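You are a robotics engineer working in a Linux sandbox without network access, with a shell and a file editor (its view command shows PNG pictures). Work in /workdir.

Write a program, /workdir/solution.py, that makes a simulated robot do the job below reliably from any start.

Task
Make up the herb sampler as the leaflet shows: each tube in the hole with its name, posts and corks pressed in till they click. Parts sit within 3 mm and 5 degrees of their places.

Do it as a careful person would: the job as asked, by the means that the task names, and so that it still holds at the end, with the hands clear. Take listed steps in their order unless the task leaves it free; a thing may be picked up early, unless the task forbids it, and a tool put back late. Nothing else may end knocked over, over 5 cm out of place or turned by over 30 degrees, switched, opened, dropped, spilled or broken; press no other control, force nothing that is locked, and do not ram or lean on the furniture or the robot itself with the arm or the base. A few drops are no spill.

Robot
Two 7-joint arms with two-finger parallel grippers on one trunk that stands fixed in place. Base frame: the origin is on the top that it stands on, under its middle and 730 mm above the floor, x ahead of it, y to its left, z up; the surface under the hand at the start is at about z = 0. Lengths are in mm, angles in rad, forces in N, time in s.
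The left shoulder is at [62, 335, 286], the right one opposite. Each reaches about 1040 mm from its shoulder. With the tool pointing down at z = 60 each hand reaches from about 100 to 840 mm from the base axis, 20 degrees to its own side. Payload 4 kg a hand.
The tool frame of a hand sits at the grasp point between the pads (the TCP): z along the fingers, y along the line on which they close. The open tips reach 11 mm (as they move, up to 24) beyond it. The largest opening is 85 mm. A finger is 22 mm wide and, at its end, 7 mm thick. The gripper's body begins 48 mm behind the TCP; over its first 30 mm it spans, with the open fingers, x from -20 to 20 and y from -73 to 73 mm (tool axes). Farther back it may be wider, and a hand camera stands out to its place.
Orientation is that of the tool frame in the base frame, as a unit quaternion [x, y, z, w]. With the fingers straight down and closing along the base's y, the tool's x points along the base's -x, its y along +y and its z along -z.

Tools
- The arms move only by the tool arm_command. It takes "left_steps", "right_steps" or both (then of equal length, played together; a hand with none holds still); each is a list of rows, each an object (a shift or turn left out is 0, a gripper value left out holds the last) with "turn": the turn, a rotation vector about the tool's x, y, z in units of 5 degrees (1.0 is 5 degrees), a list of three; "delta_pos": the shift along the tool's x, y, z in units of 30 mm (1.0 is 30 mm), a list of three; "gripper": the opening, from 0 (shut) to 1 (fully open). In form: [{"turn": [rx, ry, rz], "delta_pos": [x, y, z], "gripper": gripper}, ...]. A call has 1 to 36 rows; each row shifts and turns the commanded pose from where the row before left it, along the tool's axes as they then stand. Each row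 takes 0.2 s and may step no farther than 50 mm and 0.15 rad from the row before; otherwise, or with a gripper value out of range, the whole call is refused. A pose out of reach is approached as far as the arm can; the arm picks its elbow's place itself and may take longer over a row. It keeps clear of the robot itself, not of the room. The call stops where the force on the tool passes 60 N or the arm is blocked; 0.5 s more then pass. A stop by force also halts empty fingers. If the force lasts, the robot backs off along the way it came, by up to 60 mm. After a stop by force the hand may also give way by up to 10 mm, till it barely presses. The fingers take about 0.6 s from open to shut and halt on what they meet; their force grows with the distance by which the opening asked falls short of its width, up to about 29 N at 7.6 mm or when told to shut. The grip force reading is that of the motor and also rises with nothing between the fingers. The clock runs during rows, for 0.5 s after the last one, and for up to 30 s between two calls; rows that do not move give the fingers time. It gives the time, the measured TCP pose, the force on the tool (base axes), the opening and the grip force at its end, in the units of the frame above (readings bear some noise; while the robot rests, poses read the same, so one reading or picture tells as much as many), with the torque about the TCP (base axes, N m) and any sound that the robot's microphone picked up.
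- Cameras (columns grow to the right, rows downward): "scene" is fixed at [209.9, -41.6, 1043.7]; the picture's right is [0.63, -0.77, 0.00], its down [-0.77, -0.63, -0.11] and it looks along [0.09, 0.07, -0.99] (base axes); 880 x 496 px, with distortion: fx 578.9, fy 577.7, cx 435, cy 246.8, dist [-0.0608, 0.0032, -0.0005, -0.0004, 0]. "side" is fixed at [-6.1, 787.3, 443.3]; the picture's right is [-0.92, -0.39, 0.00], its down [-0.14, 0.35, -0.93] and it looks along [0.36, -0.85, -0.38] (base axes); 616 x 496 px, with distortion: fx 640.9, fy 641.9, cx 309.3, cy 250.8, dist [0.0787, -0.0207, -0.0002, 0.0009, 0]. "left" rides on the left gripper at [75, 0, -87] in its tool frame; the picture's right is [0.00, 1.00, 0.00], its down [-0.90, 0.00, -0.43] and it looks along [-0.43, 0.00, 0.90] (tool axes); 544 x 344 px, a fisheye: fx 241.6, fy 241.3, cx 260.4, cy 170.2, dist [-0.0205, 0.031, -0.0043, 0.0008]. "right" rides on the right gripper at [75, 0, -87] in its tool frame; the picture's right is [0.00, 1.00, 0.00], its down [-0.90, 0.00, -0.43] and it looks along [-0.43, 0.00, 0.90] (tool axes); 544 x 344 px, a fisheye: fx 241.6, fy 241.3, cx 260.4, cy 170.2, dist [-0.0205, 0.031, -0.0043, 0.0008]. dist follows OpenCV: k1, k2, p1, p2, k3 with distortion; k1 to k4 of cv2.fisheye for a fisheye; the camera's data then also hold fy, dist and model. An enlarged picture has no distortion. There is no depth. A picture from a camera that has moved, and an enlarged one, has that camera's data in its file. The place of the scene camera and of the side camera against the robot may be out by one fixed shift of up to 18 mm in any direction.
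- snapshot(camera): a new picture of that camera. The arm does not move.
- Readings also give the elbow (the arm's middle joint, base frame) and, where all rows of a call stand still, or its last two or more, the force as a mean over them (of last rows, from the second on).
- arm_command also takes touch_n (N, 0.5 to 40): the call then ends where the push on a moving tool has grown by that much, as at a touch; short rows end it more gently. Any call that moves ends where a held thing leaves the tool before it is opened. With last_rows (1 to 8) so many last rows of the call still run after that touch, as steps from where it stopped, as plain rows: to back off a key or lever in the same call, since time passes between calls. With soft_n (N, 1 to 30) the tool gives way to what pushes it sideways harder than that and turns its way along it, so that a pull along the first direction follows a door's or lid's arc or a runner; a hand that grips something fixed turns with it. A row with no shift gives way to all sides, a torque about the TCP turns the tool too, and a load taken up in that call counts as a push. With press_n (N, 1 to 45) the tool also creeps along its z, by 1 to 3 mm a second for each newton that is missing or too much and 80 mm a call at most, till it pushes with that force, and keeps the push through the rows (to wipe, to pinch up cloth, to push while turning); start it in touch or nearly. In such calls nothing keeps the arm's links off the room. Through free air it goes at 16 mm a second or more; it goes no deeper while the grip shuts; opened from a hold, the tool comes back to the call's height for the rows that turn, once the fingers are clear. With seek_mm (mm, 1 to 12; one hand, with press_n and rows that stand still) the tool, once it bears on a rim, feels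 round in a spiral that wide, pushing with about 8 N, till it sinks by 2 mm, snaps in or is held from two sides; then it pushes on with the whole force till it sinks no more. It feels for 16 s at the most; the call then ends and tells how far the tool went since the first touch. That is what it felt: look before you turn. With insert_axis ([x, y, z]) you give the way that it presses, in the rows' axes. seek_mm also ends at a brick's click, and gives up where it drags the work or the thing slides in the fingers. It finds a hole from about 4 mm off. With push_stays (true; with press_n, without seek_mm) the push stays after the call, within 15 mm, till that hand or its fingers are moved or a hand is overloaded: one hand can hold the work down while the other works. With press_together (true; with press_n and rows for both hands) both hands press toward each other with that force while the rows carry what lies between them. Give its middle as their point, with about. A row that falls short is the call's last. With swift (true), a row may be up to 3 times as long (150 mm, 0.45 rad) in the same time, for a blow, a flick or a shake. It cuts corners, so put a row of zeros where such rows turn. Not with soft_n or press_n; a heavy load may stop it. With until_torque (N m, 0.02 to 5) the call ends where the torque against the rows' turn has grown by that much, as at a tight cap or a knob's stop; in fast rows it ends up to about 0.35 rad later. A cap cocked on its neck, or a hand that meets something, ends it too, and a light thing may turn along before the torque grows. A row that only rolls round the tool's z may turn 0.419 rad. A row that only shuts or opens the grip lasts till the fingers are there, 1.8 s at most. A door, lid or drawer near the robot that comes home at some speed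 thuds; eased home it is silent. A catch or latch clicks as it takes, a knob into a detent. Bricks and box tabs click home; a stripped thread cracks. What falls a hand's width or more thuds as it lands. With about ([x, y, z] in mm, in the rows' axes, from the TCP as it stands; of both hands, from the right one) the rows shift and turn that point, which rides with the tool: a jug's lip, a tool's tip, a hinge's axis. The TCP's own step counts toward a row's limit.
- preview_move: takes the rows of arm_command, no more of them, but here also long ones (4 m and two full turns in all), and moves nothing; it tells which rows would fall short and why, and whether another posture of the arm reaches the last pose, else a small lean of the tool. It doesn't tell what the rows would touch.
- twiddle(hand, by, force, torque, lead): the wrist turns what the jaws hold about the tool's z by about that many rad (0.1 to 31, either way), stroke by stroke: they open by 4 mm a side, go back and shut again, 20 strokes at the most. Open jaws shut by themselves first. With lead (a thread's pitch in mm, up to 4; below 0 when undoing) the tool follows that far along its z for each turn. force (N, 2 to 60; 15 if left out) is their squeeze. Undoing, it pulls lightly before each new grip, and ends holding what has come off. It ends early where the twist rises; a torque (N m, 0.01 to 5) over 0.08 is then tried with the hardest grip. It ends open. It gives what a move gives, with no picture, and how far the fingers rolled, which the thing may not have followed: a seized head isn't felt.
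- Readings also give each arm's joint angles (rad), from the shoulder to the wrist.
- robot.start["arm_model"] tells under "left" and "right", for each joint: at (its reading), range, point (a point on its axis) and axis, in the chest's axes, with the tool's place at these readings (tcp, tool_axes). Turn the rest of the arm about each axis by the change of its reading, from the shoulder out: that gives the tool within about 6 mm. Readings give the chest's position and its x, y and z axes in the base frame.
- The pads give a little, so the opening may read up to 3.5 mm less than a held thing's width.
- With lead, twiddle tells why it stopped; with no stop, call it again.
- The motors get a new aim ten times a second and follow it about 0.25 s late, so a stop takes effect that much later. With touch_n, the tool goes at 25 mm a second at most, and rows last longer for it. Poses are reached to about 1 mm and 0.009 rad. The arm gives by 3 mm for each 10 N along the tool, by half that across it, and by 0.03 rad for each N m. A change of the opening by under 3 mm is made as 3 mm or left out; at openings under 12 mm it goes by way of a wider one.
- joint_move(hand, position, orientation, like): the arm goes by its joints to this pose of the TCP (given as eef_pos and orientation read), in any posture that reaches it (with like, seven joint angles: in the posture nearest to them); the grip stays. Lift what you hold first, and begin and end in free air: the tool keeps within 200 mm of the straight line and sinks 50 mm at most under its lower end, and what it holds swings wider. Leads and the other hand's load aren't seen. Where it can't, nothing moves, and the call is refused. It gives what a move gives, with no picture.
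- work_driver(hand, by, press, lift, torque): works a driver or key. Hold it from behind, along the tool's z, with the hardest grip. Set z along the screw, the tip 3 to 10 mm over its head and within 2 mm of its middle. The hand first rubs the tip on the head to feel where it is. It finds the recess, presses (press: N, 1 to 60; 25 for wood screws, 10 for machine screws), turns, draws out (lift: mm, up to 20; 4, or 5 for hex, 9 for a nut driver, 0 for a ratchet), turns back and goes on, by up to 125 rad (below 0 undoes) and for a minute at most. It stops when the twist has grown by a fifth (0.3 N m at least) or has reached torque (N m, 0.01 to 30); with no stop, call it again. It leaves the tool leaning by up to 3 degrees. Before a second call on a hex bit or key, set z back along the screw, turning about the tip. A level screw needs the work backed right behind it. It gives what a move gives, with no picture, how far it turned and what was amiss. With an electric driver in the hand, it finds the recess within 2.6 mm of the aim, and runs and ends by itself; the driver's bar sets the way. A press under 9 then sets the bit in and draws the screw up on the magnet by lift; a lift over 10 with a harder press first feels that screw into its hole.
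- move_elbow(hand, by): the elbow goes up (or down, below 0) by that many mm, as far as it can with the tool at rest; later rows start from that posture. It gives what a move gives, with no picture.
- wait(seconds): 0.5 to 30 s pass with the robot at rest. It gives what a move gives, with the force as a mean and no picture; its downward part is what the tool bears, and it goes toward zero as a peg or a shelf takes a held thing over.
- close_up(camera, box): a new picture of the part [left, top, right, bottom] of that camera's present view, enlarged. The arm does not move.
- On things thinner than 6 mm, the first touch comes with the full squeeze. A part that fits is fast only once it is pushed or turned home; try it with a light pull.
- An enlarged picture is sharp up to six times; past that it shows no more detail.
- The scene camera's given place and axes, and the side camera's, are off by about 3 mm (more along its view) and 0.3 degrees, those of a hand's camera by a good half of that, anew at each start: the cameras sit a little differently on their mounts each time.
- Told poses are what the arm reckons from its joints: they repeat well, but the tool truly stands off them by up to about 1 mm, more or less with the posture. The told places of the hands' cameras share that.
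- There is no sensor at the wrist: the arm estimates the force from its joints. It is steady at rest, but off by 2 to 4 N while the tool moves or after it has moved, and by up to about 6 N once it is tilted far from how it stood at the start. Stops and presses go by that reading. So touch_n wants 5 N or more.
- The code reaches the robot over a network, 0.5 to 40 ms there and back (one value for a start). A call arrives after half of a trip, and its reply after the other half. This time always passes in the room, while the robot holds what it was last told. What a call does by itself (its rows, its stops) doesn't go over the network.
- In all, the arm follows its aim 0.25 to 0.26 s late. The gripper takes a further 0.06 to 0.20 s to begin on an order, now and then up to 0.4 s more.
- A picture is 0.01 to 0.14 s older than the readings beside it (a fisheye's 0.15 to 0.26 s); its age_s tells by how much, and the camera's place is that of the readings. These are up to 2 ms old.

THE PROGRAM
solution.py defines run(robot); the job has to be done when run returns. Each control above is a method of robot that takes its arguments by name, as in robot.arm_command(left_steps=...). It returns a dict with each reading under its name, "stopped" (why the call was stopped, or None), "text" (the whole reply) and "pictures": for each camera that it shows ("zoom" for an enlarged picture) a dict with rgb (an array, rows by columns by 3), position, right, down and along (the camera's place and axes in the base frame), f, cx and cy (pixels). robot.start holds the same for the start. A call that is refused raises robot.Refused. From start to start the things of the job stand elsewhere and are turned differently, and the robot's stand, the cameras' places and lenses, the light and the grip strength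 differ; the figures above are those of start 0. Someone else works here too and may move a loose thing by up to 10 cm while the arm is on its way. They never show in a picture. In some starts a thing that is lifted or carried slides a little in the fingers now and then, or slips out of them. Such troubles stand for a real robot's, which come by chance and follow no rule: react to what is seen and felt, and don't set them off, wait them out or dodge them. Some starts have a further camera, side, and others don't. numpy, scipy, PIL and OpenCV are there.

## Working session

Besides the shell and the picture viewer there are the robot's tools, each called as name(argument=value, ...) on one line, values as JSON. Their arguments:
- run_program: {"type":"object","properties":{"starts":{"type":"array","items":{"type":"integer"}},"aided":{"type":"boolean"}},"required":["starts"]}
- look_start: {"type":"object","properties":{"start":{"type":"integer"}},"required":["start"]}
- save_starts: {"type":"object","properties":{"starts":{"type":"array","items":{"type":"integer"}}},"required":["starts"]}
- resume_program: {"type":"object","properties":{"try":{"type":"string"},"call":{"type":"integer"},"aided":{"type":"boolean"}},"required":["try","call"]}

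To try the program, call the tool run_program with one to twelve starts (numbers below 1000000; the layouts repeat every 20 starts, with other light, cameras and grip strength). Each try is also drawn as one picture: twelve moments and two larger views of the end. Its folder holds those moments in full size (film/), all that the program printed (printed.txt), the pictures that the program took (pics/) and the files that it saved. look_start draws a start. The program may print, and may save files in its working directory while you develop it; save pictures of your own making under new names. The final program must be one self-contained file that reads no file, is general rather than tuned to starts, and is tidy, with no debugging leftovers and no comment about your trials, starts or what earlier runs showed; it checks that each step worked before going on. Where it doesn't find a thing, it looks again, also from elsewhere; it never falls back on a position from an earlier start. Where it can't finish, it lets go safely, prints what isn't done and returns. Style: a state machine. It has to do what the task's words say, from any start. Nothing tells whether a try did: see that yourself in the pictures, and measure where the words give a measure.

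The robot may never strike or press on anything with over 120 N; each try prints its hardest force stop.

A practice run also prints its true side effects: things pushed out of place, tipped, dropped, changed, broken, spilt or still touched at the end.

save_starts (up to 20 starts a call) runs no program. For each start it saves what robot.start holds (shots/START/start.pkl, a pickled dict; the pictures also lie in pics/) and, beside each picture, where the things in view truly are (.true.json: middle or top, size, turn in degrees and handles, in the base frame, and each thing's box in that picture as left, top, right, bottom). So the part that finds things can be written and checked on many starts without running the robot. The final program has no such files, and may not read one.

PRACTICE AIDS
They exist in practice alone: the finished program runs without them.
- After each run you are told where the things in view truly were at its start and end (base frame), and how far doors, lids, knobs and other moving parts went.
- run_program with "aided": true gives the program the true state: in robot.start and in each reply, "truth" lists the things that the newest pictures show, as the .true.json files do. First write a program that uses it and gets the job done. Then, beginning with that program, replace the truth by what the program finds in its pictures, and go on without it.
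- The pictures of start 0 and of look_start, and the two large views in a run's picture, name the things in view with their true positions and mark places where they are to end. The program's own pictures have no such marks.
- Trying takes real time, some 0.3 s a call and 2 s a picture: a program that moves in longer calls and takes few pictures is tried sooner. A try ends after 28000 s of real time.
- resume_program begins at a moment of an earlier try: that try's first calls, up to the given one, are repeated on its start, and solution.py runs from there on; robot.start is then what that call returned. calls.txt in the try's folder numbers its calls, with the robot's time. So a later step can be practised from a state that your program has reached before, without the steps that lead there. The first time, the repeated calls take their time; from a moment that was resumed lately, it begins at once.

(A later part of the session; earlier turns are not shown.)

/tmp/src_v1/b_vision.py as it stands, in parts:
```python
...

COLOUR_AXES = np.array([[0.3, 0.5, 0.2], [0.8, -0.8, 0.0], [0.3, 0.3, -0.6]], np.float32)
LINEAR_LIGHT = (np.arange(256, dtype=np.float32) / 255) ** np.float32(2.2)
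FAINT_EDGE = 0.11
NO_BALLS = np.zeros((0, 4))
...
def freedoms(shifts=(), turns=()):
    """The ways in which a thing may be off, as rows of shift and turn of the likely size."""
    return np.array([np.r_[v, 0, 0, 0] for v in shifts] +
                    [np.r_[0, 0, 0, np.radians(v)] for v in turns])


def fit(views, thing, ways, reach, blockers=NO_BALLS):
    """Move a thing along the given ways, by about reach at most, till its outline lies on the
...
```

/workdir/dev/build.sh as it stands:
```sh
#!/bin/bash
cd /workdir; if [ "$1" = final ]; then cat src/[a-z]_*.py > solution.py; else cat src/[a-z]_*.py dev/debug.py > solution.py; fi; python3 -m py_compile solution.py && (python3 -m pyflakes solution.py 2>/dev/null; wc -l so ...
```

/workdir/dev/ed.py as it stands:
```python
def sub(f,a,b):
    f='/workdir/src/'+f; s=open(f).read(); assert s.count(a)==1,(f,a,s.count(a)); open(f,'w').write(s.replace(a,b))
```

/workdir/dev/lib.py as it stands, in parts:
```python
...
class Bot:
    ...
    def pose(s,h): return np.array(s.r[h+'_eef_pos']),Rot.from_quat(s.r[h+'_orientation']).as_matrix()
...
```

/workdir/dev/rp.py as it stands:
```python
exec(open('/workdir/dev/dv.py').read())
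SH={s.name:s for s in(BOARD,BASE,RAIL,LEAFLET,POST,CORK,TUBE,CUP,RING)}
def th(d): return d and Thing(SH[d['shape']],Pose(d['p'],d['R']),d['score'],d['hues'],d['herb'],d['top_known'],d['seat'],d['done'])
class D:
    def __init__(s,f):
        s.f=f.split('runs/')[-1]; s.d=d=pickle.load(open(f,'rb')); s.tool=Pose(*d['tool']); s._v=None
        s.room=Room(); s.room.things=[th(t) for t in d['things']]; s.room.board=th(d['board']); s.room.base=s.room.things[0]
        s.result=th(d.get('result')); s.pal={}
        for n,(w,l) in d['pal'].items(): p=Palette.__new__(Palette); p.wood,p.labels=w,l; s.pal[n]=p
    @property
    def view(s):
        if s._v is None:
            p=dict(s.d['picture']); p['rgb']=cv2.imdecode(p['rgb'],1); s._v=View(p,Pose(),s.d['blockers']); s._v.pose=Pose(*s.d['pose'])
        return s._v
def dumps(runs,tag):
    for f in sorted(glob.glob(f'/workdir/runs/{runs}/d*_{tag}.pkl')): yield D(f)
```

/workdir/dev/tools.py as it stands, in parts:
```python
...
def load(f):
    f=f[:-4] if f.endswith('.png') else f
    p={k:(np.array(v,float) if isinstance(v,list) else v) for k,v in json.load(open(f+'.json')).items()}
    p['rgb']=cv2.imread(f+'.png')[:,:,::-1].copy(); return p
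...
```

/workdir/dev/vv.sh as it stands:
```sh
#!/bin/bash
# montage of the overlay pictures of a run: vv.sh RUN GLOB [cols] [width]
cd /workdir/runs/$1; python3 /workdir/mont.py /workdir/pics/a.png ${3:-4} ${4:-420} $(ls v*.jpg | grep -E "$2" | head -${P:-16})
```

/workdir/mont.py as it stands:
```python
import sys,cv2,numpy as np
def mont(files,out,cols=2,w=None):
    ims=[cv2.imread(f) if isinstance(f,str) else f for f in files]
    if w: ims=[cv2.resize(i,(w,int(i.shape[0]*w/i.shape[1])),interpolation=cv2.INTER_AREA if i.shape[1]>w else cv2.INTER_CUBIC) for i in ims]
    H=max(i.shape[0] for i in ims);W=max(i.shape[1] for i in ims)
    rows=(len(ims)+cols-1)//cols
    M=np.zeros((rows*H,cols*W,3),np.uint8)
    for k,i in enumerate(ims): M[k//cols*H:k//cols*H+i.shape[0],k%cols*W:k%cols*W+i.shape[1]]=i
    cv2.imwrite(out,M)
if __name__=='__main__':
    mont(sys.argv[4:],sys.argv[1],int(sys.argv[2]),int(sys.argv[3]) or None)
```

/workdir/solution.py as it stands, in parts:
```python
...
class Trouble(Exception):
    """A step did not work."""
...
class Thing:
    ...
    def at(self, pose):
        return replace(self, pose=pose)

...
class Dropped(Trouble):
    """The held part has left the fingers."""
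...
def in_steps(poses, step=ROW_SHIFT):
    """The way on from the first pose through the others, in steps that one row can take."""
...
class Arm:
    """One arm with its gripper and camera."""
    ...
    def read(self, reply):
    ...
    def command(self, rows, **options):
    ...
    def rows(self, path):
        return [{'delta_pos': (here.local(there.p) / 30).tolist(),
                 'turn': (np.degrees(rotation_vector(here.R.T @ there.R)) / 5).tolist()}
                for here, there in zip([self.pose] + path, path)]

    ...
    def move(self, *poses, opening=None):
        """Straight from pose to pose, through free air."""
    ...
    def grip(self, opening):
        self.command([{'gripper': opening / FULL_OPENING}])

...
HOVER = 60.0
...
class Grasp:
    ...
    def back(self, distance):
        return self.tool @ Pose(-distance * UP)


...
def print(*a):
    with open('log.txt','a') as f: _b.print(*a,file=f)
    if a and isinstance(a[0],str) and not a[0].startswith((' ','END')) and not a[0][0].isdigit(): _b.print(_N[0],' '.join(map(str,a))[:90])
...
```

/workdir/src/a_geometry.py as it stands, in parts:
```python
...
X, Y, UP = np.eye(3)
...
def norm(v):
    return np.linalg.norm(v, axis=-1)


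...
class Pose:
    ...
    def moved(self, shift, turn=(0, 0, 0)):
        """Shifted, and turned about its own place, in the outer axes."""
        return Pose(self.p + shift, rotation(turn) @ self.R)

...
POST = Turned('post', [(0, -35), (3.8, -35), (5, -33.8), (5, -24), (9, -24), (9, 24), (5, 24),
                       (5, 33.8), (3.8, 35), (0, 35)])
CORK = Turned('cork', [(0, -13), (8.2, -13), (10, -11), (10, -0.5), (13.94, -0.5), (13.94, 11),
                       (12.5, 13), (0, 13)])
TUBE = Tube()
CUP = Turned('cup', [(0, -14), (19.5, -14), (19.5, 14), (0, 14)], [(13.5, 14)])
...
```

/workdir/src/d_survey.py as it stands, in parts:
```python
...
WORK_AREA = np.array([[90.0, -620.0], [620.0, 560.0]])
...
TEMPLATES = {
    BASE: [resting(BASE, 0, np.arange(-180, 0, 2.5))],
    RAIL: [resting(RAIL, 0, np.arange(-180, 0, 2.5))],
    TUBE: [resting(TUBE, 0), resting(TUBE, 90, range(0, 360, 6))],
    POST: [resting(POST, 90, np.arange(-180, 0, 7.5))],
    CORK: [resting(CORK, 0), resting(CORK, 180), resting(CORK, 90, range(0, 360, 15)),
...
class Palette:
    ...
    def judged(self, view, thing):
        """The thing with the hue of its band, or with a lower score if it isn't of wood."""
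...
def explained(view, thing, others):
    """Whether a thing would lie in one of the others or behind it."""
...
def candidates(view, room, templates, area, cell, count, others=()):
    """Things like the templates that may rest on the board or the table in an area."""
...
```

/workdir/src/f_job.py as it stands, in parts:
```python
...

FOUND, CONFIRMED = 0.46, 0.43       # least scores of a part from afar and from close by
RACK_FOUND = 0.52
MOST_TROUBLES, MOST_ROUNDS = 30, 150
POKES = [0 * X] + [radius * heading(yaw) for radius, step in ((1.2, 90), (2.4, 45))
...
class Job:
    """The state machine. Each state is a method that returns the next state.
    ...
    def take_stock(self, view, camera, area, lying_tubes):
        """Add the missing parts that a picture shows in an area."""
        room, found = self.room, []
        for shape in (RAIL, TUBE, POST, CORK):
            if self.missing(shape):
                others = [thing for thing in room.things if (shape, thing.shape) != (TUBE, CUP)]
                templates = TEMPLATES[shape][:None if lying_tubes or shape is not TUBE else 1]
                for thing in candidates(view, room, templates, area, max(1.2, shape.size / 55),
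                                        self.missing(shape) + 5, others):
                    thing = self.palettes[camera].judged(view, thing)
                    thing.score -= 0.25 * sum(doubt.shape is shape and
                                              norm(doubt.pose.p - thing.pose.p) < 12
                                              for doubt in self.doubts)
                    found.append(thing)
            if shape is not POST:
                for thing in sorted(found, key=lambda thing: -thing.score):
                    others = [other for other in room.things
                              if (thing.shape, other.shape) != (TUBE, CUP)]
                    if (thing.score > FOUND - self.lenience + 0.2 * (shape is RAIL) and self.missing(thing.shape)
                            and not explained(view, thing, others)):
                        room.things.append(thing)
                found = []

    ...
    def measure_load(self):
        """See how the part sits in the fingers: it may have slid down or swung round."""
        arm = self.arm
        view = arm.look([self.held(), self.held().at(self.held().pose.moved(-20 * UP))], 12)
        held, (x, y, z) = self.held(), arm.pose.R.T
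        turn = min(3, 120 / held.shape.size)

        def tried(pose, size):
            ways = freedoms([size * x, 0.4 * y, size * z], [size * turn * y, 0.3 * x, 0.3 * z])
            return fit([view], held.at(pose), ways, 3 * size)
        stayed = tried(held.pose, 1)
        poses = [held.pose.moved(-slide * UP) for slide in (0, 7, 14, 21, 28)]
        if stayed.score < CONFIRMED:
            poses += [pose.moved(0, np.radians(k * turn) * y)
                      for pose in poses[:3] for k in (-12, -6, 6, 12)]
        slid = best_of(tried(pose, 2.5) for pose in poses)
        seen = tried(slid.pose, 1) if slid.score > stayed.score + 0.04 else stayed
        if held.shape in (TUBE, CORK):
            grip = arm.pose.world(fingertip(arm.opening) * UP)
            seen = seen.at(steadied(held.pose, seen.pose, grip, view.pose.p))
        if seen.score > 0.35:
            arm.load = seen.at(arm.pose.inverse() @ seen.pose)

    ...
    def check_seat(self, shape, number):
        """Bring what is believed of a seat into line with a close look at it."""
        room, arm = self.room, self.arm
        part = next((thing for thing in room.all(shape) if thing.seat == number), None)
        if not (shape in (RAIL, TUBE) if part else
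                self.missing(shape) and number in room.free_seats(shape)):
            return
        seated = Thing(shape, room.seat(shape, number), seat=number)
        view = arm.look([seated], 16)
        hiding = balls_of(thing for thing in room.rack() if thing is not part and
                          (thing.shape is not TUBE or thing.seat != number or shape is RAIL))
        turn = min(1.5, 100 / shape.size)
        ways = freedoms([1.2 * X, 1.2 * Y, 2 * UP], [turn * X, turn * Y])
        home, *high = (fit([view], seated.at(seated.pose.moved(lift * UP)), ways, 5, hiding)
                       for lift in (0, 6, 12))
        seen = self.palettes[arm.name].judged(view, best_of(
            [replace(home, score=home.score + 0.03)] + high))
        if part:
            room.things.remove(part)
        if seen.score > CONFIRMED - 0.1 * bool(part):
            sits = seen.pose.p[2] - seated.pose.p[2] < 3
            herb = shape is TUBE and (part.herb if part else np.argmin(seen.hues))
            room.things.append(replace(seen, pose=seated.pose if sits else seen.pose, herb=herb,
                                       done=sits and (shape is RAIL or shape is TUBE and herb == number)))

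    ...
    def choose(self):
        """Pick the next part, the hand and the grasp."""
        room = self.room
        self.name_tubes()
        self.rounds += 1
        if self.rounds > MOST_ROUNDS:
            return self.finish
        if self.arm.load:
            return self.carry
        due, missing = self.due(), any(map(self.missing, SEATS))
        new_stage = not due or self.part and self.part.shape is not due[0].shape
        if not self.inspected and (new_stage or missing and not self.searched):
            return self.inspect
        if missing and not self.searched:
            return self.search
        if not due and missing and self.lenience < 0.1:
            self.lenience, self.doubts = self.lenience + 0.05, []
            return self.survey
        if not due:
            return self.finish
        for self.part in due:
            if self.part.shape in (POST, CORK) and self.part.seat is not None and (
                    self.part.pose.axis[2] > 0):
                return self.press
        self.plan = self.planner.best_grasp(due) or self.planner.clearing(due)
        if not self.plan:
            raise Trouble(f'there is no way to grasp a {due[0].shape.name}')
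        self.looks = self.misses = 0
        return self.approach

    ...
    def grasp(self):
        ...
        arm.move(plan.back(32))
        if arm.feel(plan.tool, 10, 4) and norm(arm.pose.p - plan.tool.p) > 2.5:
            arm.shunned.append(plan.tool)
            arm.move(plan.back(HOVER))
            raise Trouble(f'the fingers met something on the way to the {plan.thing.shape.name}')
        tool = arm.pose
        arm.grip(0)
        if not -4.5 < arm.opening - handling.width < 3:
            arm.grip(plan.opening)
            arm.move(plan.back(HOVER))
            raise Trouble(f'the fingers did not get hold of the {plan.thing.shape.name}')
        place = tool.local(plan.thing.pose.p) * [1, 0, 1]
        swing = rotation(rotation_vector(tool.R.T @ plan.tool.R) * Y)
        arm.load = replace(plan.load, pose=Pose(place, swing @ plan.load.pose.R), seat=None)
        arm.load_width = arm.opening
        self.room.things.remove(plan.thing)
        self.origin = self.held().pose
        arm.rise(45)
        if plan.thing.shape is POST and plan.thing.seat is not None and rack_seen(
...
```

```bash
cd /workdir && grep -n -B14 -A32 'tube slipped out' runs/027_start105/log.txt | cut -c1-140 | grep -v '       F'; for f in runs/0[23]*/log.txt; do grep -E '^[a-z_]+: ' $f | sed "s|^|$(dirname $f | cut -c6-) |" | cut -c1-90; done | grep -v -E '^02[0-6]|029_start111' | head -50
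```

```text
236-    feel 8N from [-0.81  0.16 81.69] to [ 0.89  0.36 26.89] TOUCH
238-    feel 8N from [-0.01  0.16 80.99] to [ 1.19  0.36 26.89] TOUCH
239-384 t470 c46 CARRY
240-    placing 0.1 seat 2 [265.3  40.6 137.7] (-30,-16)
241-    load w24.1 [ 0.83 -0.24 -0.65] [ 0.2  0.3 -0.1] sc 0.47 
242-389 t473 c46 INSERT
243-    rack [-0.04 -0.24  0.  ] 0.03 deg sc 0.80
245-    feel 8N from [-0.11  0.18 80.9 ] to [-0.11  1.38 27.4 ] TOUCH
247-    feel 8N from [ 0.79 -0.72 80.5 ] to [-0.21  1.08 27.6 ] TOUCH
248-      STOP stopped in row 23 (right hand): the held thing left the tool; the commanded pose is now the measured one
250:insert: a tube slipped out of the fingers
251-403 t498 c46 RECOVER
252-405 t500 c46 SURVEY
253-    tube [261.3 361.8  67.5] tilt 0.0 az 0 sc 0.65 [ 78.   1.  54. 143.  21.]
254-    tube [261.2 301.8  67.5] tilt 0.0 az 0 sc 0.57 [156. 126.  71.  18. 104.]
255-    cork [ 328.4 -259.    23. ] tilt 0.0 az 0 sc 0.70 
256-    cork [ 445.4 -208.    23. ] tilt 0.0 az 0 sc 0.69 
257-    cork [ 256.2 -218.1   23. ] tilt 0.0 az 0 sc 0.68 
258-    cork [ 334.3 -146.    23. ] tilt 0.0 az 0 sc 0.67 
259-    cork [ 337.  -341.1   13.9] tilt 90.0 az -110 sc 0.61 
260-423 t507 c58 CALIBRATE
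261-    fix [ 7.33  0.48 -2.06] [array([-1.2 , -2.  ,  0.25]), array([-0.34,  0.34, -0.14])] base [270.3  39.8  21. ] tilt 0.0 az -90 sc 0.9
262-423 t507 c58 CHOOSE
263-423 t507 c58 INSPECT
264-    seat 0 post [268.  157.4  55.6] tilt 0.1 az 117 sc 0.40 [-0.3  0.3 -0.4]
265-    seat 1 post [269.8 -79.1  55.8] tilt 0.5 az -126 sc 0.36 [ 0.2 -0.2 -0.2]
266-    seat 0 rail [268.8  38.9  86.3] tilt 0.1 az -90 sc 0.72 [-0.1 -0.3  0.3]
267-    seat 0 tube [269.5 123.1  78.4] tilt 0.5 az -41 sc 0.69 [ 1.1 -0.1  0.4]
268-    seat 1 tube [270.5  80.5  77.2] tilt 0.4 az -58 sc 0.17 [ 1.8 -0.6 -0.8]
269-    seat 2 tube [269.7  39.6  77.9] tilt 0.3 az -33 sc 0.68 [ 0.8  0.4 -0.1]
270-    seat 4 tube [270.3 -44.3  78. ] tilt 0.3 az -22 sc 0.73 [ 0.9  0.5 -0. ]
271-442 t533 c59 CHOOSE
272-    plan 0.4 right [263.4 299.6 126. ] (-225,-15) open 39 tube [261.2 301.8  67.5] tilt 0.0 az 0 sc 0.57 herb 3
273-442 t533 c59 APPROACH
274-    seen tube [260.1 300.5  68. ] tilt 0.0 az 0 sc 0.63 moved [-1.2 -1.3  0.5] [151. 131.  74.  16. 110.]
275-    plan 0.4 right [262.2 298.3 126.5] (-225,-15) open 39 tube [260.1 300.5  68. ] tilt 0.0 az 0 sc 0.57 herb 3
276-447 t538 c59 GRASP
278-    feel 10N from [ 5.76 -6.01 31.06] to [-0.84  0.49  0.26] 
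279-453 t544 c59 CARRY
280-    placing 0.3 seat 3 [269.8  -0.6 136.8] (-105,-15)
281-    load w25.2 [-0.1   0.08  1.2 ] [ 0.4 -0.3 -0.1] sc 0.52 
282-459 t553 c60 INSERT
027_start105 approach: the left arm did not get to [ 331. -192.   85.]
027_start105 insert: a tube slipped out of the fingers
027_start107 grasp: the fingers did not get hold of the cork
027_start108 insert: the rack is not where it was
027_start108 insert: the rack is not where it was
027_start108 carry: the right arm stopped: stopped in row 6 (right hand): the force on the
027_start108 inspect: the rack is not where it was
027_start108 inspect: the rack is not where it was
027_start108 inspect: the rack is not where it was
027_start108 inspect: the rack is not where it was
028_start108 approach: the left arm did not get to [ 408. -111.   69.]
029_start109 approach: the right arm did not get to [462. -88.  85.]
029_start109 carry: the right arm did not get to [404. 111.  77.]
032_start116 carry: a cork slipped out of the fingers
032_start117 approach: the post is not where it was
033_start201 approach: the left arm did not get to [ 371. -269.   85.]
033_start208 approach: the post is not where it was
033_start208 approach: the post is not where it was
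033_start213 grasp: the fingers did not get hold of the cork
```

```bash
cd /workdir && grep -n -B12 -A10 -m1 'rack is not where' runs/027_start108/log.txt | cut -c1-140 | grep -v '       F'; grep -c . runs/028_start108/log.txt; grep -E 'rack \[' runs/028_start108/log.txt | head -30 | cut -c1-70 | paste - - -
```

```text
34-       right hand out of reach, approached as far as the arm can: row 1
35-    load w18.0 [-0.21 -0.17  1.38] [ 0.2  0.2 -0.2] sc 0.66 
36-78 t94 c15 INSERT
37-    rack [-0.03  0.41  0.  ] 0.01 deg sc 0.87
38-       heard: snap
40-    feel 20N from [-0.56  0.12 25.83] to [0.04 0.12 7.33] 
41-86 t103 c16 CARRY
42-    placing 1.6 seat 1 [235.9 -36.6  74.3] (-210,-45)
43-    load w18.0 [0. 0. 0.] [0. 0. 0.] sc 0.66 KEPT
44-91 t105 c16 INSERT
45-    rack [-0.02  2.17  0.  ] 0.49 deg sc 0.16
46:insert: the rack is not where it was
47-93 t106 c16 RECOVER
48-94 t107 c16 SURVEY
49-    tube [210.2 289.6  67.5] tilt 0.0 az 0 sc 0.61 [ 82.  16.  36. 116.   1.]
50-    tube [209.9 410.   67.5] tilt 0.0 az 0 sc 0.61 [ 67.   0.  52. 132.  17.]
51-    tube [280.2 350.1  67.5] tilt 0.0 az 0 sc 0.56 [115.  48.   4.  84.  31.]
52-    tube [210.1 349.8  67.5] tilt 0.0 az 0 sc 0.55 [178. 116.  64.  16.  99.]
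53-    tube [280.4 290.   67.5] tilt 0.0 az 0 sc 0.54 [ 16.  51. 102. 177.  67.]
54-    cork [ 344.6 -138.1   23. ] tilt 0.0 az 0 sc 0.75 
55-    cork [ 311.9 -218.2   23. ] tilt 0.0 az 0 sc 0.74 
56-    cork [ 229.7 -133.6   23. ] tilt 0.0 az 0 sc 0.73 
356
    rack [0.18 0.31 0.  ] 0.01 deg sc 0.90	    rack [-0.11 -0.91  0.  ] 0.21 deg sc 0.82	    rack [-0.23 -0.21  0.  ] 0.10 deg sc 0.67
    rack [-0.33  0.43  0.  ] 0.03 deg sc 0.91	    rack [ 0.04 -0.04  0.  ] 0.03 deg sc 0.86	    rack [0.1  0.39 0.  ] 0.01 deg sc 0.83
    rack [-0.03 -0.15  0.  ] 0.03 deg sc 0.86	    rack [ 0.14 -0.77  0.  ] 0.14 deg sc 0.81	    rack [0.23 0.33 0.  ] 0.05 deg sc 0.70
    rack [-0.16  0.04  0.  ] 0.02 deg sc 0.74	    rack [-0.5 -0.9  0. ] 0.24 deg sc 0.81	    rack [0.84 0.08 0.  ] 0.27 deg sc 0.77
    rack [-0.12  0.48  0.  ] 0.07 deg sc 0.77	    rack [-0.19 -0.14  0.  ] 0.00 deg sc 0.67	    rack [-1.3   0.63  0.  ] 0.30 deg sc 0.80
```

```bash
cd /workdir && python3 - <<'E'
exec(open('/workdir/dev/ed.py').read())
f='f_job.py'
sub(f,"thing.score -= 0.25 * sum(","thing.score -= 0.12 * sum(")
sub(f,"if not due and missing and self.lenience < 0.1:","if not due and missing and self.lenience < 0.14:")
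sub(f,"""        if not self.plan:
            raise Trouble(f'there is no way""","""        if not self.plan:
            self.doubts += due
            raise Trouble(f'there is no way""")
sub(f,"""            arm.grip(plan.opening)
            arm.move(plan.back(HOVER))
""","""            self.doubts.append(plan.thing)
            arm.grip(plan.opening)
            arm.move(plan.back(HOVER))
""")
E
cat > dev/inject.py <<'E'

# ---- fault injection
_RNG=[None]; _TODO={}; _ARM=[None]
_carry=Job.carry
def carry(s):
    if _RNG[0] is None:
        _RNG[0]=np.random.default_rng(int(s.robot.start['pictures']['scene']['rgb'].sum()))
        _TODO.update({sh:int(_RNG[0].integers(0,n)) for sh,n in INJECT})
    sh=s.arm.load.shape
    if sh in _TODO:
        _TODO[sh]-=1
        if _TODO[sh]==-1: _ARM[0]=_RNG[0].uniform(.05,1)
    return _carry(s)
Job.carry=carry
_follow=Arm.follow
def follow(s,path,opening=None):
    if _ARM[0] is not None and s.load and len(path)>2:
        k=max(1,int(_ARM[0]*len(path))); _ARM[0]=None
        _follow(s,path[:k],opening); lost,s.load=s.load,None
        s.grip(s.opening+12); print('INJECT drop',lost.shape.name,(s.pose@lost.pose).p.round()); s.grip(0)
        raise Dropped(lost.at(s.pose@lost.pose))
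    return _follow(s,path,opening)
Arm.follow=follow
MOST_TROUBLES=14
E
dev/build.sh; echo "INJECT=((POST,2),(TUBE,3),(CORK,3))" >> solution.py; cat dev/inject.py >> solution.py
```

```text
1922 solution.py
```

run_program(starts=[43,54])

```text
start 43: the program ran to its end; ended at 1000 s after 881 calls; force stops 0; side effects: none; picture: runs/034_start43/film.png
truly, at the start (base frame, mm): rack rail middle [434.0, 176.0, 16.0], turned -93.0 degrees; mint tube middle [330.0, 290.0, 68.0], turned -120.0 degrees; camomile tube middle [260.0, 410.0, 68.0], turned -105.0 degrees; hibiscus tube middle [330.0, 350.0, 68.0], turned -90.0 degrees; lavender tube middle [260.0, 350.0, 68.0], turned -75.0 degrees; marigold tube middle [260.0, 290.0, 68.0], turned -60.0 degrees; rack post middle [347.0, -64.0, 19.0], turned -127.0 degrees; rack post middle [396.0, -227.0, 19.0], turned -173.0 degrees; cork stopper middle [271.0, -76.0, 23.0], turned 17.0 degrees; cork stopper middle [322.0, -203.0, 23.0], turned -142.0 degrees; cork stopper middle [373.0, -136.0, 23.0], turned 45.0 degrees; cork stopper middle [468.0, 5.0, 14.0], turned 88.0 degrees; cork stopper middle [439.0, -250.0, 23.0], turned 73.0 degrees; herb sampler leaflet middle [608.0, 164.0, 133.0], turned -84.0 degrees; sampler board middle [330.0, 90.0, 19.0], turned -90.0 degrees; rack base middle [270.0, 90.0, 21.0], turned -90.0 degrees
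truly, at the end (base frame, mm): rack rail middle [270.0, 90.0, 86.0], turned -90.0 degrees; mint tube middle [270.0, 175.0, 78.0], turned -148.0 degrees; camomile tube middle [270.0, 132.0, 78.0], turned 150.0 degrees; hibiscus tube middle [270.0, 90.0, 78.0], turned -135.0 degrees; lavender tube middle [270.0, 49.0, 78.0], turned -166.0 degrees; marigold tube middle [270.0, 6.0, 78.0], turned -45.0 degrees; rack post middle [270.0, -28.0, 56.0], turned 93.0 degrees; rack post middle [270.0, 208.0, 56.0], turned -80.0 degrees; cork stopper middle [270.0, 90.0, 136.0], turned 45.0 degrees; cork stopper middle [270.0, 49.0, 136.0], turned 127.0 degrees; cork stopper middle [270.0, 132.0, 136.0], turned -52.0 degrees; cork stopper middle [270.0, 175.0, 136.0], turned -26.0 degrees; cork stopper middle [270.0, 6.0, 136.0], turned -2.0 degrees; herb sampler leaflet middle [608.0, 164.0, 133.0], turned -84.0 degrees
75 approach: the post is not where it was
112 INJECT drop post [390. -36. 125.]
113 carry: a post slipped out of the fingers
140 approach: the post is not where it was
425 INJECT drop tube [305. 242. 174.]
426 carry: a tube slipped out of the fingers
650 INJECT drop cork [ 374. -135.  105.]
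651 carry: a cork slipped out of the fingers

start 54: the program ran to its end; ended at 801 s after 733 calls; force stops 0; side effects: none; picture: runs/034_start54/film.png
truly, at the start (base frame, mm): rack rail middle [390.0, 40.0, 16.0], turned -90.0 degrees; mint tube middle [330.0, 240.0, 68.0], turned -120.0 degrees; camomile tube middle [260.0, 360.0, 68.0], turned -105.0 degrees; hibiscus tube middle [330.0, 300.0, 68.0], turned -90.0 degrees; lavender tube middle [260.0, 300.0, 68.0], turned -75.0 degrees; marigold tube middle [260.0, 240.0, 68.0], turned -60.0 degrees; rack post middle [341.0, -59.0, 19.0], turned 153.0 degrees; rack post middle [363.0, -200.0, 19.0], turned 157.0 degrees; cork stopper middle [409.0, -293.0, 23.0], turned 25.0 degrees; cork stopper middle [338.0, -300.0, 23.0], turned -108.0 degrees; cork stopper middle [273.0, -237.0, 23.0], turned -75.0 degrees; cork stopper middle [448.0, -1.0, 23.0], turned -65.0 degrees; cork stopper middle [286.0, -160.0, 23.0], turned -166.0 degrees; herb sampler leaflet middle [606.0, -15.0, 133.0], turned -94.0 degrees; sampler board middle [330.0, 40.0, 19.0], turned -90.0 degrees; rack base middle [270.0, 40.0, 21.0], turned -90.0 degrees
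truly, at the end (base frame, mm): rack rail middle [271.0, 40.0, 86.0], turned -90.0 degrees; mint tube middle [271.0, 124.0, 78.0], turned -150.0 degrees; camomile tube middle [271.0, 82.0, 78.0], turned 150.0 degrees; hibiscus tube middle [271.0, 40.0, 78.0], turned -135.0 degrees; lavender tube middle [271.0, -2.0, 78.0], turned -150.0 degrees; marigold tube middle [270.0, -44.0, 78.0], turned 16.0 degrees; rack post middle [270.0, 158.0, 56.0], turned -24.0 degrees; rack post middle [270.0, -78.0, 56.0], turned -3.0 degrees; cork stopper middle [270.0, -44.0, 136.0], turned 86.0 degrees; cork stopper middle [271.0, 40.0, 136.0], turned 177.0 degrees; cork stopper middle [271.0, 82.0, 136.0], turned -165.0 degrees; cork stopper middle [271.0, 124.0, 136.0], turned -56.0 degrees; cork stopper middle [271.0, -2.0, 136.0], turned 149.0 degrees
123 INJECT drop post [ 477. -377.   64.]
124 carry: a post slipped out of the fingers
369 INJECT drop tube [261. 240. 186.]
370 carry: a tube slipped out of the fingers
495 INJECT drop cork [449.  -0. 106.]
496 carry: a cork slipped out of the fingers
```

```bash
cd /workdir && for r in 43 54; do grep -A24 'INJECT drop tube' runs/034_start$r/log.txt | cut -c1-130 | grep -v -E '       F|cork \['; echo; done; sed -n '14,75p' runs/034_start43/log.txt | cut -c1-130 | grep -v -E '       F|cork \[|tube \['
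```

```text
INJECT drop tube [305. 242. 174.]
carry: a tube slipped out of the fingers
426 t486 c87 RECOVER
427 t488 c87 SURVEY
    tube [260.7 410.6  67.5] tilt 0.0 az 0 sc 0.66 [ 63.   1.  52. 133.  18.]
    tube [260.8 290.9  67.5] tilt 0.0 az 0 sc 0.64 [ 78.  15.  36. 118.   3.]
    tube [260.8 350.7  67.5] tilt 0.0 az 0 sc 0.57 [174. 123.  72.  10. 105.]
    tube [306.1 243.6  67.5] tilt 0.0 az 0 sc 0.56 [ 11.  53. 104. 175.  70.]
446 t490 c99 CALIBRATE
    fix [ 1.21  2.93 -9.21] [array([-1.4 , -1.24,  1.07]), array([-2.29,  1.04,  2.68])] base [271.3  90.9  21. ] tilt 0.0 az -90 
446 t490 c99 CHOOSE
    plan 0.8 left [309.  242.8 126. ] (-195,-15) open 39 tube [306.1 243.6  67.5] tilt 0.0 az 0 sc 0.56 herb 0
446 t490 c100 APPROACH
    seen tube [305.5 242.1  67.7] tilt 0.0 az 0 sc 0.67 moved [-0.5 -1.5  0.2] [ 13.  52. 103. 173.  70.]
    plan 0.7 left [308.5 241.3 126.2] (-195,-15) open 39 tube [305.5 242.1  67.7] tilt 0.0 az 0 sc 0.56 herb 0
451 t509 c101 GRASP
    feel 10N from [ 6.87 -1.86 30.75] to [ 0.17 -0.56  0.05] 
457 t515 c101 CARRY
    placing 0.2 seat 0 [274.1 173.2 136.6] (-210,-15)

INJECT drop tube [261. 240. 186.]
carry: a tube slipped out of the fingers
370 t419 c58 RECOVER
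371 t420 c58 SURVEY
    tube [260.7 359.7  67.5] tilt 0.0 az 0 sc 0.67 [ 63.   1.  49. 128.  19.]
    tube [260.7 240.4  67.5] tilt 0.0 az 0 sc 0.65 [ 77.  14.  35. 114.   5.]
    tube [260.8 299.6  67.5] tilt 0.0 az 0 sc 0.58 [178. 120.  71.   9. 100.]
389 t424 c70 CALIBRATE
    fix [-1.44  1.88 -4.14] [array([ 0.36,  0.33, -1.45]), array([-1.71,  1.74,  3.32])] base [271.1  39.4  21. ] tilt 0.0 az -90 
389 t424 c70 CHOOSE
    plan 1.3 left [263.3 238.9 117. ] (-210,-15) open 39 tube [260.7 240.4  67.5] tilt 0.0 az 0 sc 0.65 herb 4
389 t424 c72 APPROACH
    seen tube [260.6 240.5  67.5] tilt 0.0 az 0 sc 0.71 moved [-0.   0.1  0. ] [ 95.  16.  40. 130.   5.]
    plan 1.2 left [263.3 239.  117. ] (-210,-15) open 39 tube [260.6 240.5  67.5] tilt 0.0 az 0 sc 0.65 herb 4
394 t442 c72 GRASP
    feel 10N from [ 7.2  -4.26 30.76] to [ 0.1  -0.46 -0.04] 
400 t448 c72 CARRY
    placing 0.3 seat 4 [273.4 -42.2 127.5] (-135,-15)
    load w24.9 [-0.23  0.71 -0.2 ] [ 0.2 -0.2 -0.1] sc 0.61 

    post [347.4 -66.3  19. ] tilt 90.0 az -32 sc 0.56 
26 t11 c15 CALIBRATE
    fix [ 1.21  2.93 -9.21] [array([-1.4 , -1.24,  1.07]), array([-2.29,  1.04,  2.68])] base [270.4  90.4  21. ] tilt 0.0 az -90 
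68 t71 c17 CHOOSE
    plan 3.1 right [362.1 -71.9  37.9] (-32,38) open 32 post [348.6 -63.4  19. ] tilt 90.0 az -32 sc 0.56 herb None
68 t71 c18 APPROACH
    seen post [352.1 -59.4  19. ] tilt 90.0 az -28 sc 0.04 moved [3.5 4.  0. ] 
approach: the post is not where it was
75 t82 c18 RECOVER
77 t85 c18 SURVEY
    rail [435.7 176.6  16. ] tilt 0.0 az -93 sc 0.93 
    post [ 396.1 -227.3   19. ] tilt 90.0 az -82 sc 0.73 
    post [399.8 -50.2  19. ] tilt 90.0 az -178 sc 0.59 
96 t89 c32 CALIBRATE
    fix [ 1.21  2.93 -9.21] [array([-1.4 , -1.24,  1.07]), array([-2.29,  1.04,  2.68])] base [271.3  90.7  21. ] tilt 0.0 az -90 
96 t89 c32 CHOOSE
    plan 3.2 left [383.8 -50.7  37.9] (-178,38) open 32 post [399.8 -50.2  19. ] tilt 90.0 az -178 sc 0.59 herb None
96 t89 c33 APPROACH
    seen post [397.4 -50.7  18.2] tilt 90.0 az -178 sc 0.63 moved [-2.4 -0.5 -0.8] 
    plan 3.0 left [381.4 -51.2  37. ] (-178,38) open 32 post [397.4 -50.7  18.2] tilt 90.0 az -178 sc 0.59 herb None
101 t111 c34 GRASP
    feel 10N from [-20.8   -0.99  25.76] to [ 1.2   0.11 -0.74] 
108 t119 c34 CARRY
    placing 2.1 seat 0 [280.3 193.   70.8] (-240,-52)
       heard: thud
INJECT drop post [390. -36. 125.]
carry: a post slipped out of the fingers
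113 t124 c34 RECOVER
115 t125 c34 SURVEY
    rail [435.7 176.6  16. ] tilt 0.0 az -93 sc 0.92 
    post [ 396.1 -227.3   19. ] tilt 90.0 az -82 sc 0.73 
    post [364.9 -32.4  19. ] tilt 90.0 az -4 sc 0.55 
134 t131 c49 CALIBRATE
    fix [ 1.21  2.93 -9.21] [array([-1.4 , -1.24,  1.07]), array([-2.29,  1.04,  2.68])] base [271.3  90.7  21. ] tilt 0.0 az -90 
134 t131 c49 CHOOSE
    plan 4.9 right [380.8 -33.5  37.9] (-4,38) open 32 post [364.9 -32.4  19. ] tilt 90.0 az -4 sc 0.55 herb None
134 t131 c50 APPROACH
    seen post [363.8 -32.2  18.2] tilt 90.0 az -1 sc 0.42 moved [-1.1  0.2 -0.8] 
approach: the post is not where it was
140 t155 c51 RECOVER
142 t157 c51 SURVEY
```

```bash
cd /workdir && ls runs/034_start43 | grep -E 'v0[01].*seen' | head; dev/vv.sh 034_start43 'v0(0[0-9]|10)_seen' 4 450; sed -n '75,110p' runs/034_start43/log.txt | cut -c1-130 | grep -v -E '       F|cork \[|tube \['
```

```text
v002_seen.jpg
v004_seen.jpg
v006_seen.jpg
v013_seen.jpg
v016_seen.jpg
v019_seen.jpg
142 t157 c51 SURVEY
       right hand out of reach, approached as far as the arm can: row 5 (row 5: joint 6 at its en
       joint_move
    rail [435.7 176.6  16. ] tilt 0.0 az -93 sc 0.92 
    post [ 396.1 -227.3   19. ] tilt 90.0 az -82 sc 0.73 
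164 t166 c65 CALIBRATE
    fix [ 1.21  2.93 -9.21] [array([-1.4 , -1.24,  1.07]), array([-2.29,  1.04,  2.68])] base [271.3  90.7  21. ] tilt 0.0 az -90 
164 t166 c65 CHOOSE
164 t166 c65 INSPECT
    seat 0 post None
    seat 1 post None
174 t190 c65 CHOOSE
174 t190 c65 SEARCH
    rail [435.7 176.6  16. ] tilt 0.0 az -93 sc 0.92 
    post [ 396.1 -227.3   19. ] tilt 90.0 az -82 sc 0.73 
    rail [435.7 176.6  16. ] tilt 0.0 az -93 sc 0.92 
```

View /workdir/pics/a.png

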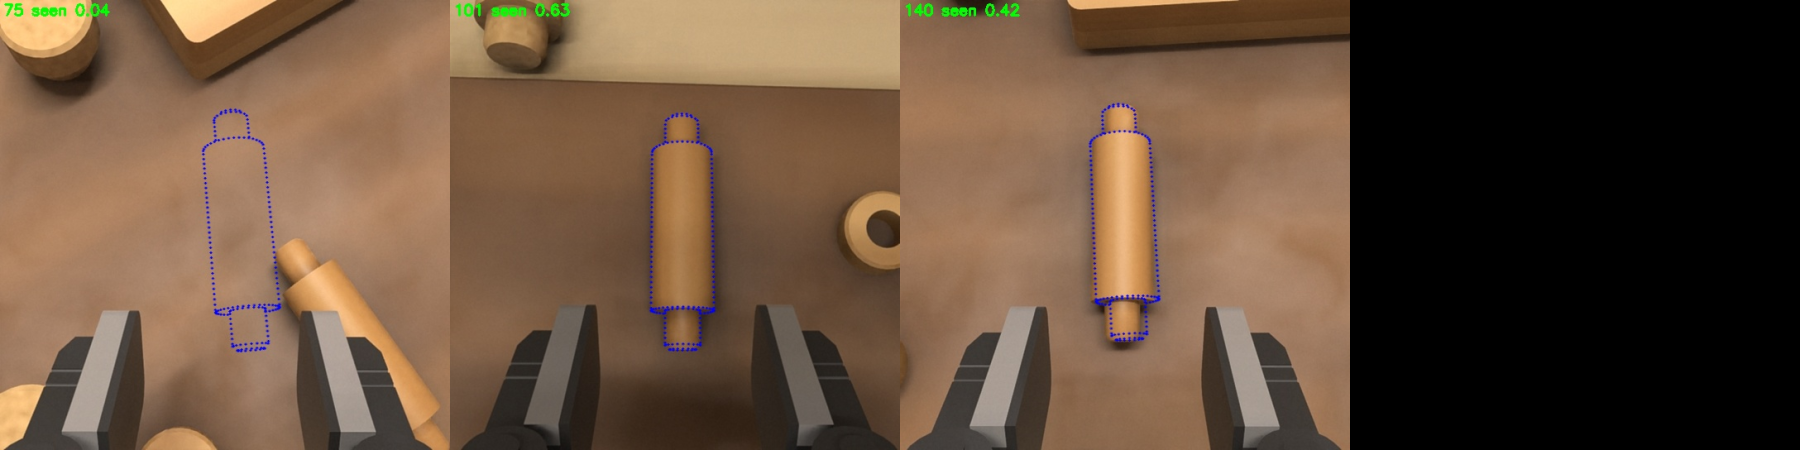

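```bash
cd /workdir && cat > /tmp/ch.py <<'E'
import os; os.environ['OMP_NUM_THREADS']=os.environ['OPENBLAS_NUM_THREADS']='1'
exec(open('/workdir/dev/rp.py').read())
cv2.setNumThreads(1)
import collections
BASEAX=COLOUR_AXES.copy()
DS=[d for pat in ('029_start10*','031*','033*','034*','032_start11[579]') for d in dumps(pat,'seen') if d.result.score>.35]
print(len(DS))
for g1,g2,faint in eval(sys.argv[1]):
    COLOUR_AXES=(BASEAX*np.array([[1],[g1],[g2]])).astype(np.float32); FAINT_EDGE=faint
    S=collections.defaultdict(list)
    for d in DS:
        v=d.view; v.tensor=None; t=d.result; turn=min(4,150/t.shape.size)
        r=fit([v],t,freedoms([2.5*X,2.5*Y,.4*UP],[turn*UP]),6); r=fit([v],r,freedoms([X,Y,.4*UP],[.5*turn*UP]),2)
        f=max(fit([v],t.at(t.pose.moved(s)),freedoms([2.5*X,2.5*Y,.4*UP],[turn*UP]),6).score for s in (t.pose.R@[0,24,0],t.pose.R@[0,-24,0]))
        S[t.shape.name].append((r.score,f,norm((r.pose.p-t.pose.p)[:2]))); v.tensor=None
    for k,A in sorted(S.items()):
        A=np.array(A); print(g1,g2,faint,k,len(A),'low',np.sort(A[:,0])[:5],'med %.2f'%np.median(A[:,0]),'false',np.sort(A[:,1])[-3:],'shift',np.percentile(A[:,2],[50,100]),flush=True)
E
(timeout 560 python3 /tmp/ch.py "[(1,1,.11),(2,2,.11),(1,3,.11)]" > /tmp/a1.txt & timeout 560 python3 /tmp/ch.py "[(3,3,.13),(1,1,.07),(2,3,.11)]" > /tmp/a2.txt; wait); cat /tmp/a1.txt /tmp/a2.txt
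```

```text
238
1 1 0.11 cork 88 low [0.52 0.54 0.56 0.57 0.59] med 0.65 false [0.18 0.19 0.2 ] shift [0.03 0.42]
1 1 0.11 post 67 low [0.44 0.44 0.47 0.54 0.55] med 0.72 false [0.4  0.42 0.42] shift [0.02 0.24]
1 1 0.11 rail 13 low [0.95 0.95 0.95 0.95 0.95] med 0.96 false [0.13 0.14 0.18] shift [0. 0.]
1 1 0.11 tube 70 low [0.54 0.58 0.59 0.59 0.59] med 0.64 false [0.3  0.3  0.31] shift [0.02 0.3 ]
2 2 0.11 cork 88 low [0.52 0.58 0.59 0.62 0.62] med 0.68 false [0.19 0.2  0.21] shift [0.03 0.41]
2 2 0.11 post 67 low [0.45 0.5  0.55 0.58 0.59] med 0.75 false [0.31 0.34 0.34] shift [0.06 1.29]
2 2 0.11 rail 13 low [0.95 0.96 0.96 0.96 0.96] med 0.96 false [0.15 0.16 0.2 ] shift [0. 0.]
2 2 0.11 tube 70 low [0.56 0.6  0.61 0.61 0.62] med 0.67 false [0.32 0.32 0.34] shift [0.03 0.38]
1 3 0.11 cork 88 low [0.52 0.6  0.61 0.61 0.62] med 0.68 false [0.19 0.19 0.22] shift [0.04 0.41]
1 3 0.11 post 67 low [0.45 0.5  0.54 0.56 0.59] med 0.73 false [0.32 0.33 0.34] shift [0.05 1.29]
1 3 0.11 rail 13 low [0.96 0.96 0.96 0.96 0.96] med 0.96 false [0.16 0.16 0.2 ] shift [0.   0.01]
1 3 0.11 tube 70 low [0.57 0.59 0.59 0.59 0.59] med 0.67 false [0.32 0.32 0.34] shift [0.04 0.26]
238
3 3 0.13 cork 88 low [0.52 0.59 0.59 0.62 0.62] med 0.68 false [0.19 0.2  0.21] shift [0.04 0.41]
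3 3 0.13 post 67 low [0.48 0.53 0.57 0.59 0.6 ] med 0.74 false [0.33 0.34 0.34] shift [0.07 1.29]
3 3 0.13 rail 13 low [0.95 0.96 0.96 0.96 0.96] med 0.96 false [0.16 0.16 0.2 ] shift [0.   0.01]
3 3 0.13 tube 70 low [0.57 0.61 0.61 0.62 0.62] med 0.67 false [0.32 0.33 0.35] shift [0.05 0.48]
1 1 0.07 cork 88 low [0.55 0.59 0.61 0.61 0.63] med 0.68 false [0.19 0.2  0.22] shift [0.02 0.43]
1 1 0.07 post 67 low [0.48 0.49 0.49 0.55 0.57] med 0.75 false [0.32 0.32 0.33] shift [0.02 0.67]
1 1 0.07 rail 13 low [0.96 0.96 0.96 0.96 0.96] med 0.96 false [0.17 0.18 0.21] shift [0. 0.]
1 1 0.07 tube 70 low [0.56 0.6  0.6  0.6  0.61] med 0.66 false [0.33 0.33 0.34] shift [0.02 0.32]
2 3 0.11 cork 88 low [0.53 0.6  0.6  0.63 0.63] med 0.69 false [0.19 0.2  0.22] shift [0.04 0.4 ]
2 3 0.11 post 67 low [0.46 0.51 0.55 0.57 0.6 ] med 0.75 false [0.33 0.33 0.34] shift [0.06 1.29]
2 3 0.11 rail 13 low [0.96 0.96 0.96 0.96 0.96] med 0.96 false [0.16 0.17 0.2 ] shift [0.   0.01]
2 3 0.11 tube 70 low [0.57 0.61 0.61 0.61 0.61] med 0.68 false [0.32 0.33 0.35] shift [0.04 0.5 ]
```

```bash
cd /workdir && cat > /tmp/fp.py <<'E'
import os; os.environ['OMP_NUM_THREADS']=os.environ['OPENBLAS_NUM_THREADS']='1'
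exec(open('/workdir/dev/rp.py').read())
cv2.setNumThreads(1)
import collections
BASEAX=COLOUR_AXES.copy()
for g1,g2,faint in eval(sys.argv[1]):
  COLOUR_AXES=(BASEAX*np.array([[1],[g1],[g2]])).astype(np.float32); FAINT_EDGE=faint
  T=collections.defaultdict(list); F=collections.defaultdict(list)
  for run in sorted(glob.glob('/workdir/runs/03[1-4]*')+glob.glob('/workdir/runs/029_start1[01][039]')):
    d=D(sorted(glob.glob(run+'/d*_stock.pkl'))[0]); v=d.view; room=d.room
    for t in room.things:
        if t.shape in (POST,CORK,TUBE): T[t.shape.name].append(d.pal['scene'].judged(v,fit([v],t,freedoms([1.5*X,1.5*Y],[min(4,120/t.shape.size)*UP]),3)).score)
    for shape in (POST,CORK):
        others=[t for t in room.things if (shape,t.shape)!=(TUBE,CUP)]
        c=[d.pal['scene'].judged(v,t) for t in candidates(v,room,TEMPLATES[shape],WORK_AREA,1.2,5,others)]
        c=[t for t in c if not explained(v,t,others)]
        F[shape.name].append(max([t.score for t in c]+[0]))
  for k in T: print(g1,g2,faint,k,'true',np.sort(T[k])[:6],'%.2f'%np.median(T[k]),'false',np.sort(F[k])[-5:],flush=True)
E
(timeout 570 python3 /tmp/fp.py "[(1,1,.11),(2,2,.11)]" > /tmp/a1.txt & timeout 570 python3 /tmp/fp.py "[(3,3,.13),(4,4,.17)]" > /tmp/a2.txt; wait); cat /tmp/a1.txt /tmp/a2.txt
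```

```text
1 1 0.11 tube true [0.51 0.53 0.53 0.53 0.54 0.54] 0.61 false []
1 1 0.11 cork true [0.47 0.5  0.52 0.54 0.54 0.55] 0.71 false [0.38 0.4  0.41 0.43 0.44]
1 1 0.11 post true [0.49 0.53 0.55 0.56 0.58 0.58] 0.68 false [0.38 0.39 0.4  0.41 0.41]
2 2 0.11 tube true [0.52 0.54 0.56 0.56 0.57 0.58] 0.63 false []
2 2 0.11 cork true [0.49 0.51 0.53 0.54 0.55 0.57] 0.72 false [0.4  0.4  0.42 0.44 0.46]
2 2 0.11 post true [0.49 0.56 0.57 0.58 0.58 0.58] 0.68 false [0.38 0.39 0.41 0.41 0.41]
3 3 0.13 tube true [0.52 0.55 0.57 0.58 0.58 0.58] 0.64 false []
3 3 0.13 cork true [0.48 0.51 0.53 0.53 0.55 0.57] 0.72 false [0.4  0.4  0.41 0.42 0.42]
3 3 0.13 post true [0.5  0.56 0.57 0.57 0.57 0.58] 0.68 false [0.38 0.39 0.41 0.41 0.41]
4 4 0.17 tube true [0.52 0.55 0.57 0.58 0.58 0.58] 0.64 false []
4 4 0.17 cork true [0.48 0.5  0.5  0.51 0.54 0.55] 0.72 false [0.4  0.41 0.41 0.41 0.41]
4 4 0.17 post true [0.5  0.56 0.56 0.57 0.57 0.57] 0.68 false [0.37 0.38 0.4  0.41 0.41]
```

```bash
cd /workdir && python3 - <<'E'
exec(open('/workdir/dev/ed.py').read())
sub('b_vision.py',"[0.8, -0.8, 0.0], [0.3, 0.3, -0.6]]","[2.4, -2.4, 0.0], [0.9, 0.9, -1.8]]")
sub('b_vision.py',"FAINT_EDGE = 0.11","FAINT_EDGE = 0.13")
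f='f_job.py'
sub(f,"""FOUND, CONFIRMED = 0.46, 0.43       # least scores of a part from afar and from close by
RACK_FOUND = 0.52
""","""# The least scores that count: of a part from afar and from close by, of one in the rack that
# is expected there and of one that isn't, and of the rack itself.
FOUND, CONFIRMED, STILL_SEATED, NEWLY_SEATED, RACK_FOUND = 0.46, 0.4, 0.33, 0.45, 0.52
""")
sub(f,"if seen.score > CONFIRMED - 0.1 * bool(part):","if seen.score > (STILL_SEATED if part else NEWLY_SEATED):")
sub(f,"if stayed.score < CONFIRMED:","if stayed.score < FOUND:")
s=open('/workdir/dev/inject.py').read()
i=s.index("        _follow(s,path[:k]"); j=s.index("        raise Dropped")
s=s[:i]+"""        rows=s.rows(in_steps([s.pose]+path))[:36]; k=max(0,min(k,len(rows))-4); rows[k]['gripper']=(s.opening+12)/85; lost,s.load=s.load,None
        s.command(rows[:k+5]); print('INJECT drop',lost.shape.name,(s.pose@lost.pose).p.round()); s.grip(0)
"""+s[j:]
open('/workdir/dev/inject.py','w').write(s)
E
dev/build.sh; echo "INJECT=((POST,2),(RAIL,1),(TUBE,3),(CORK,3))" >> solution.py; cat dev/inject.py >> solution.py
```

```text
1923 solution.py
```

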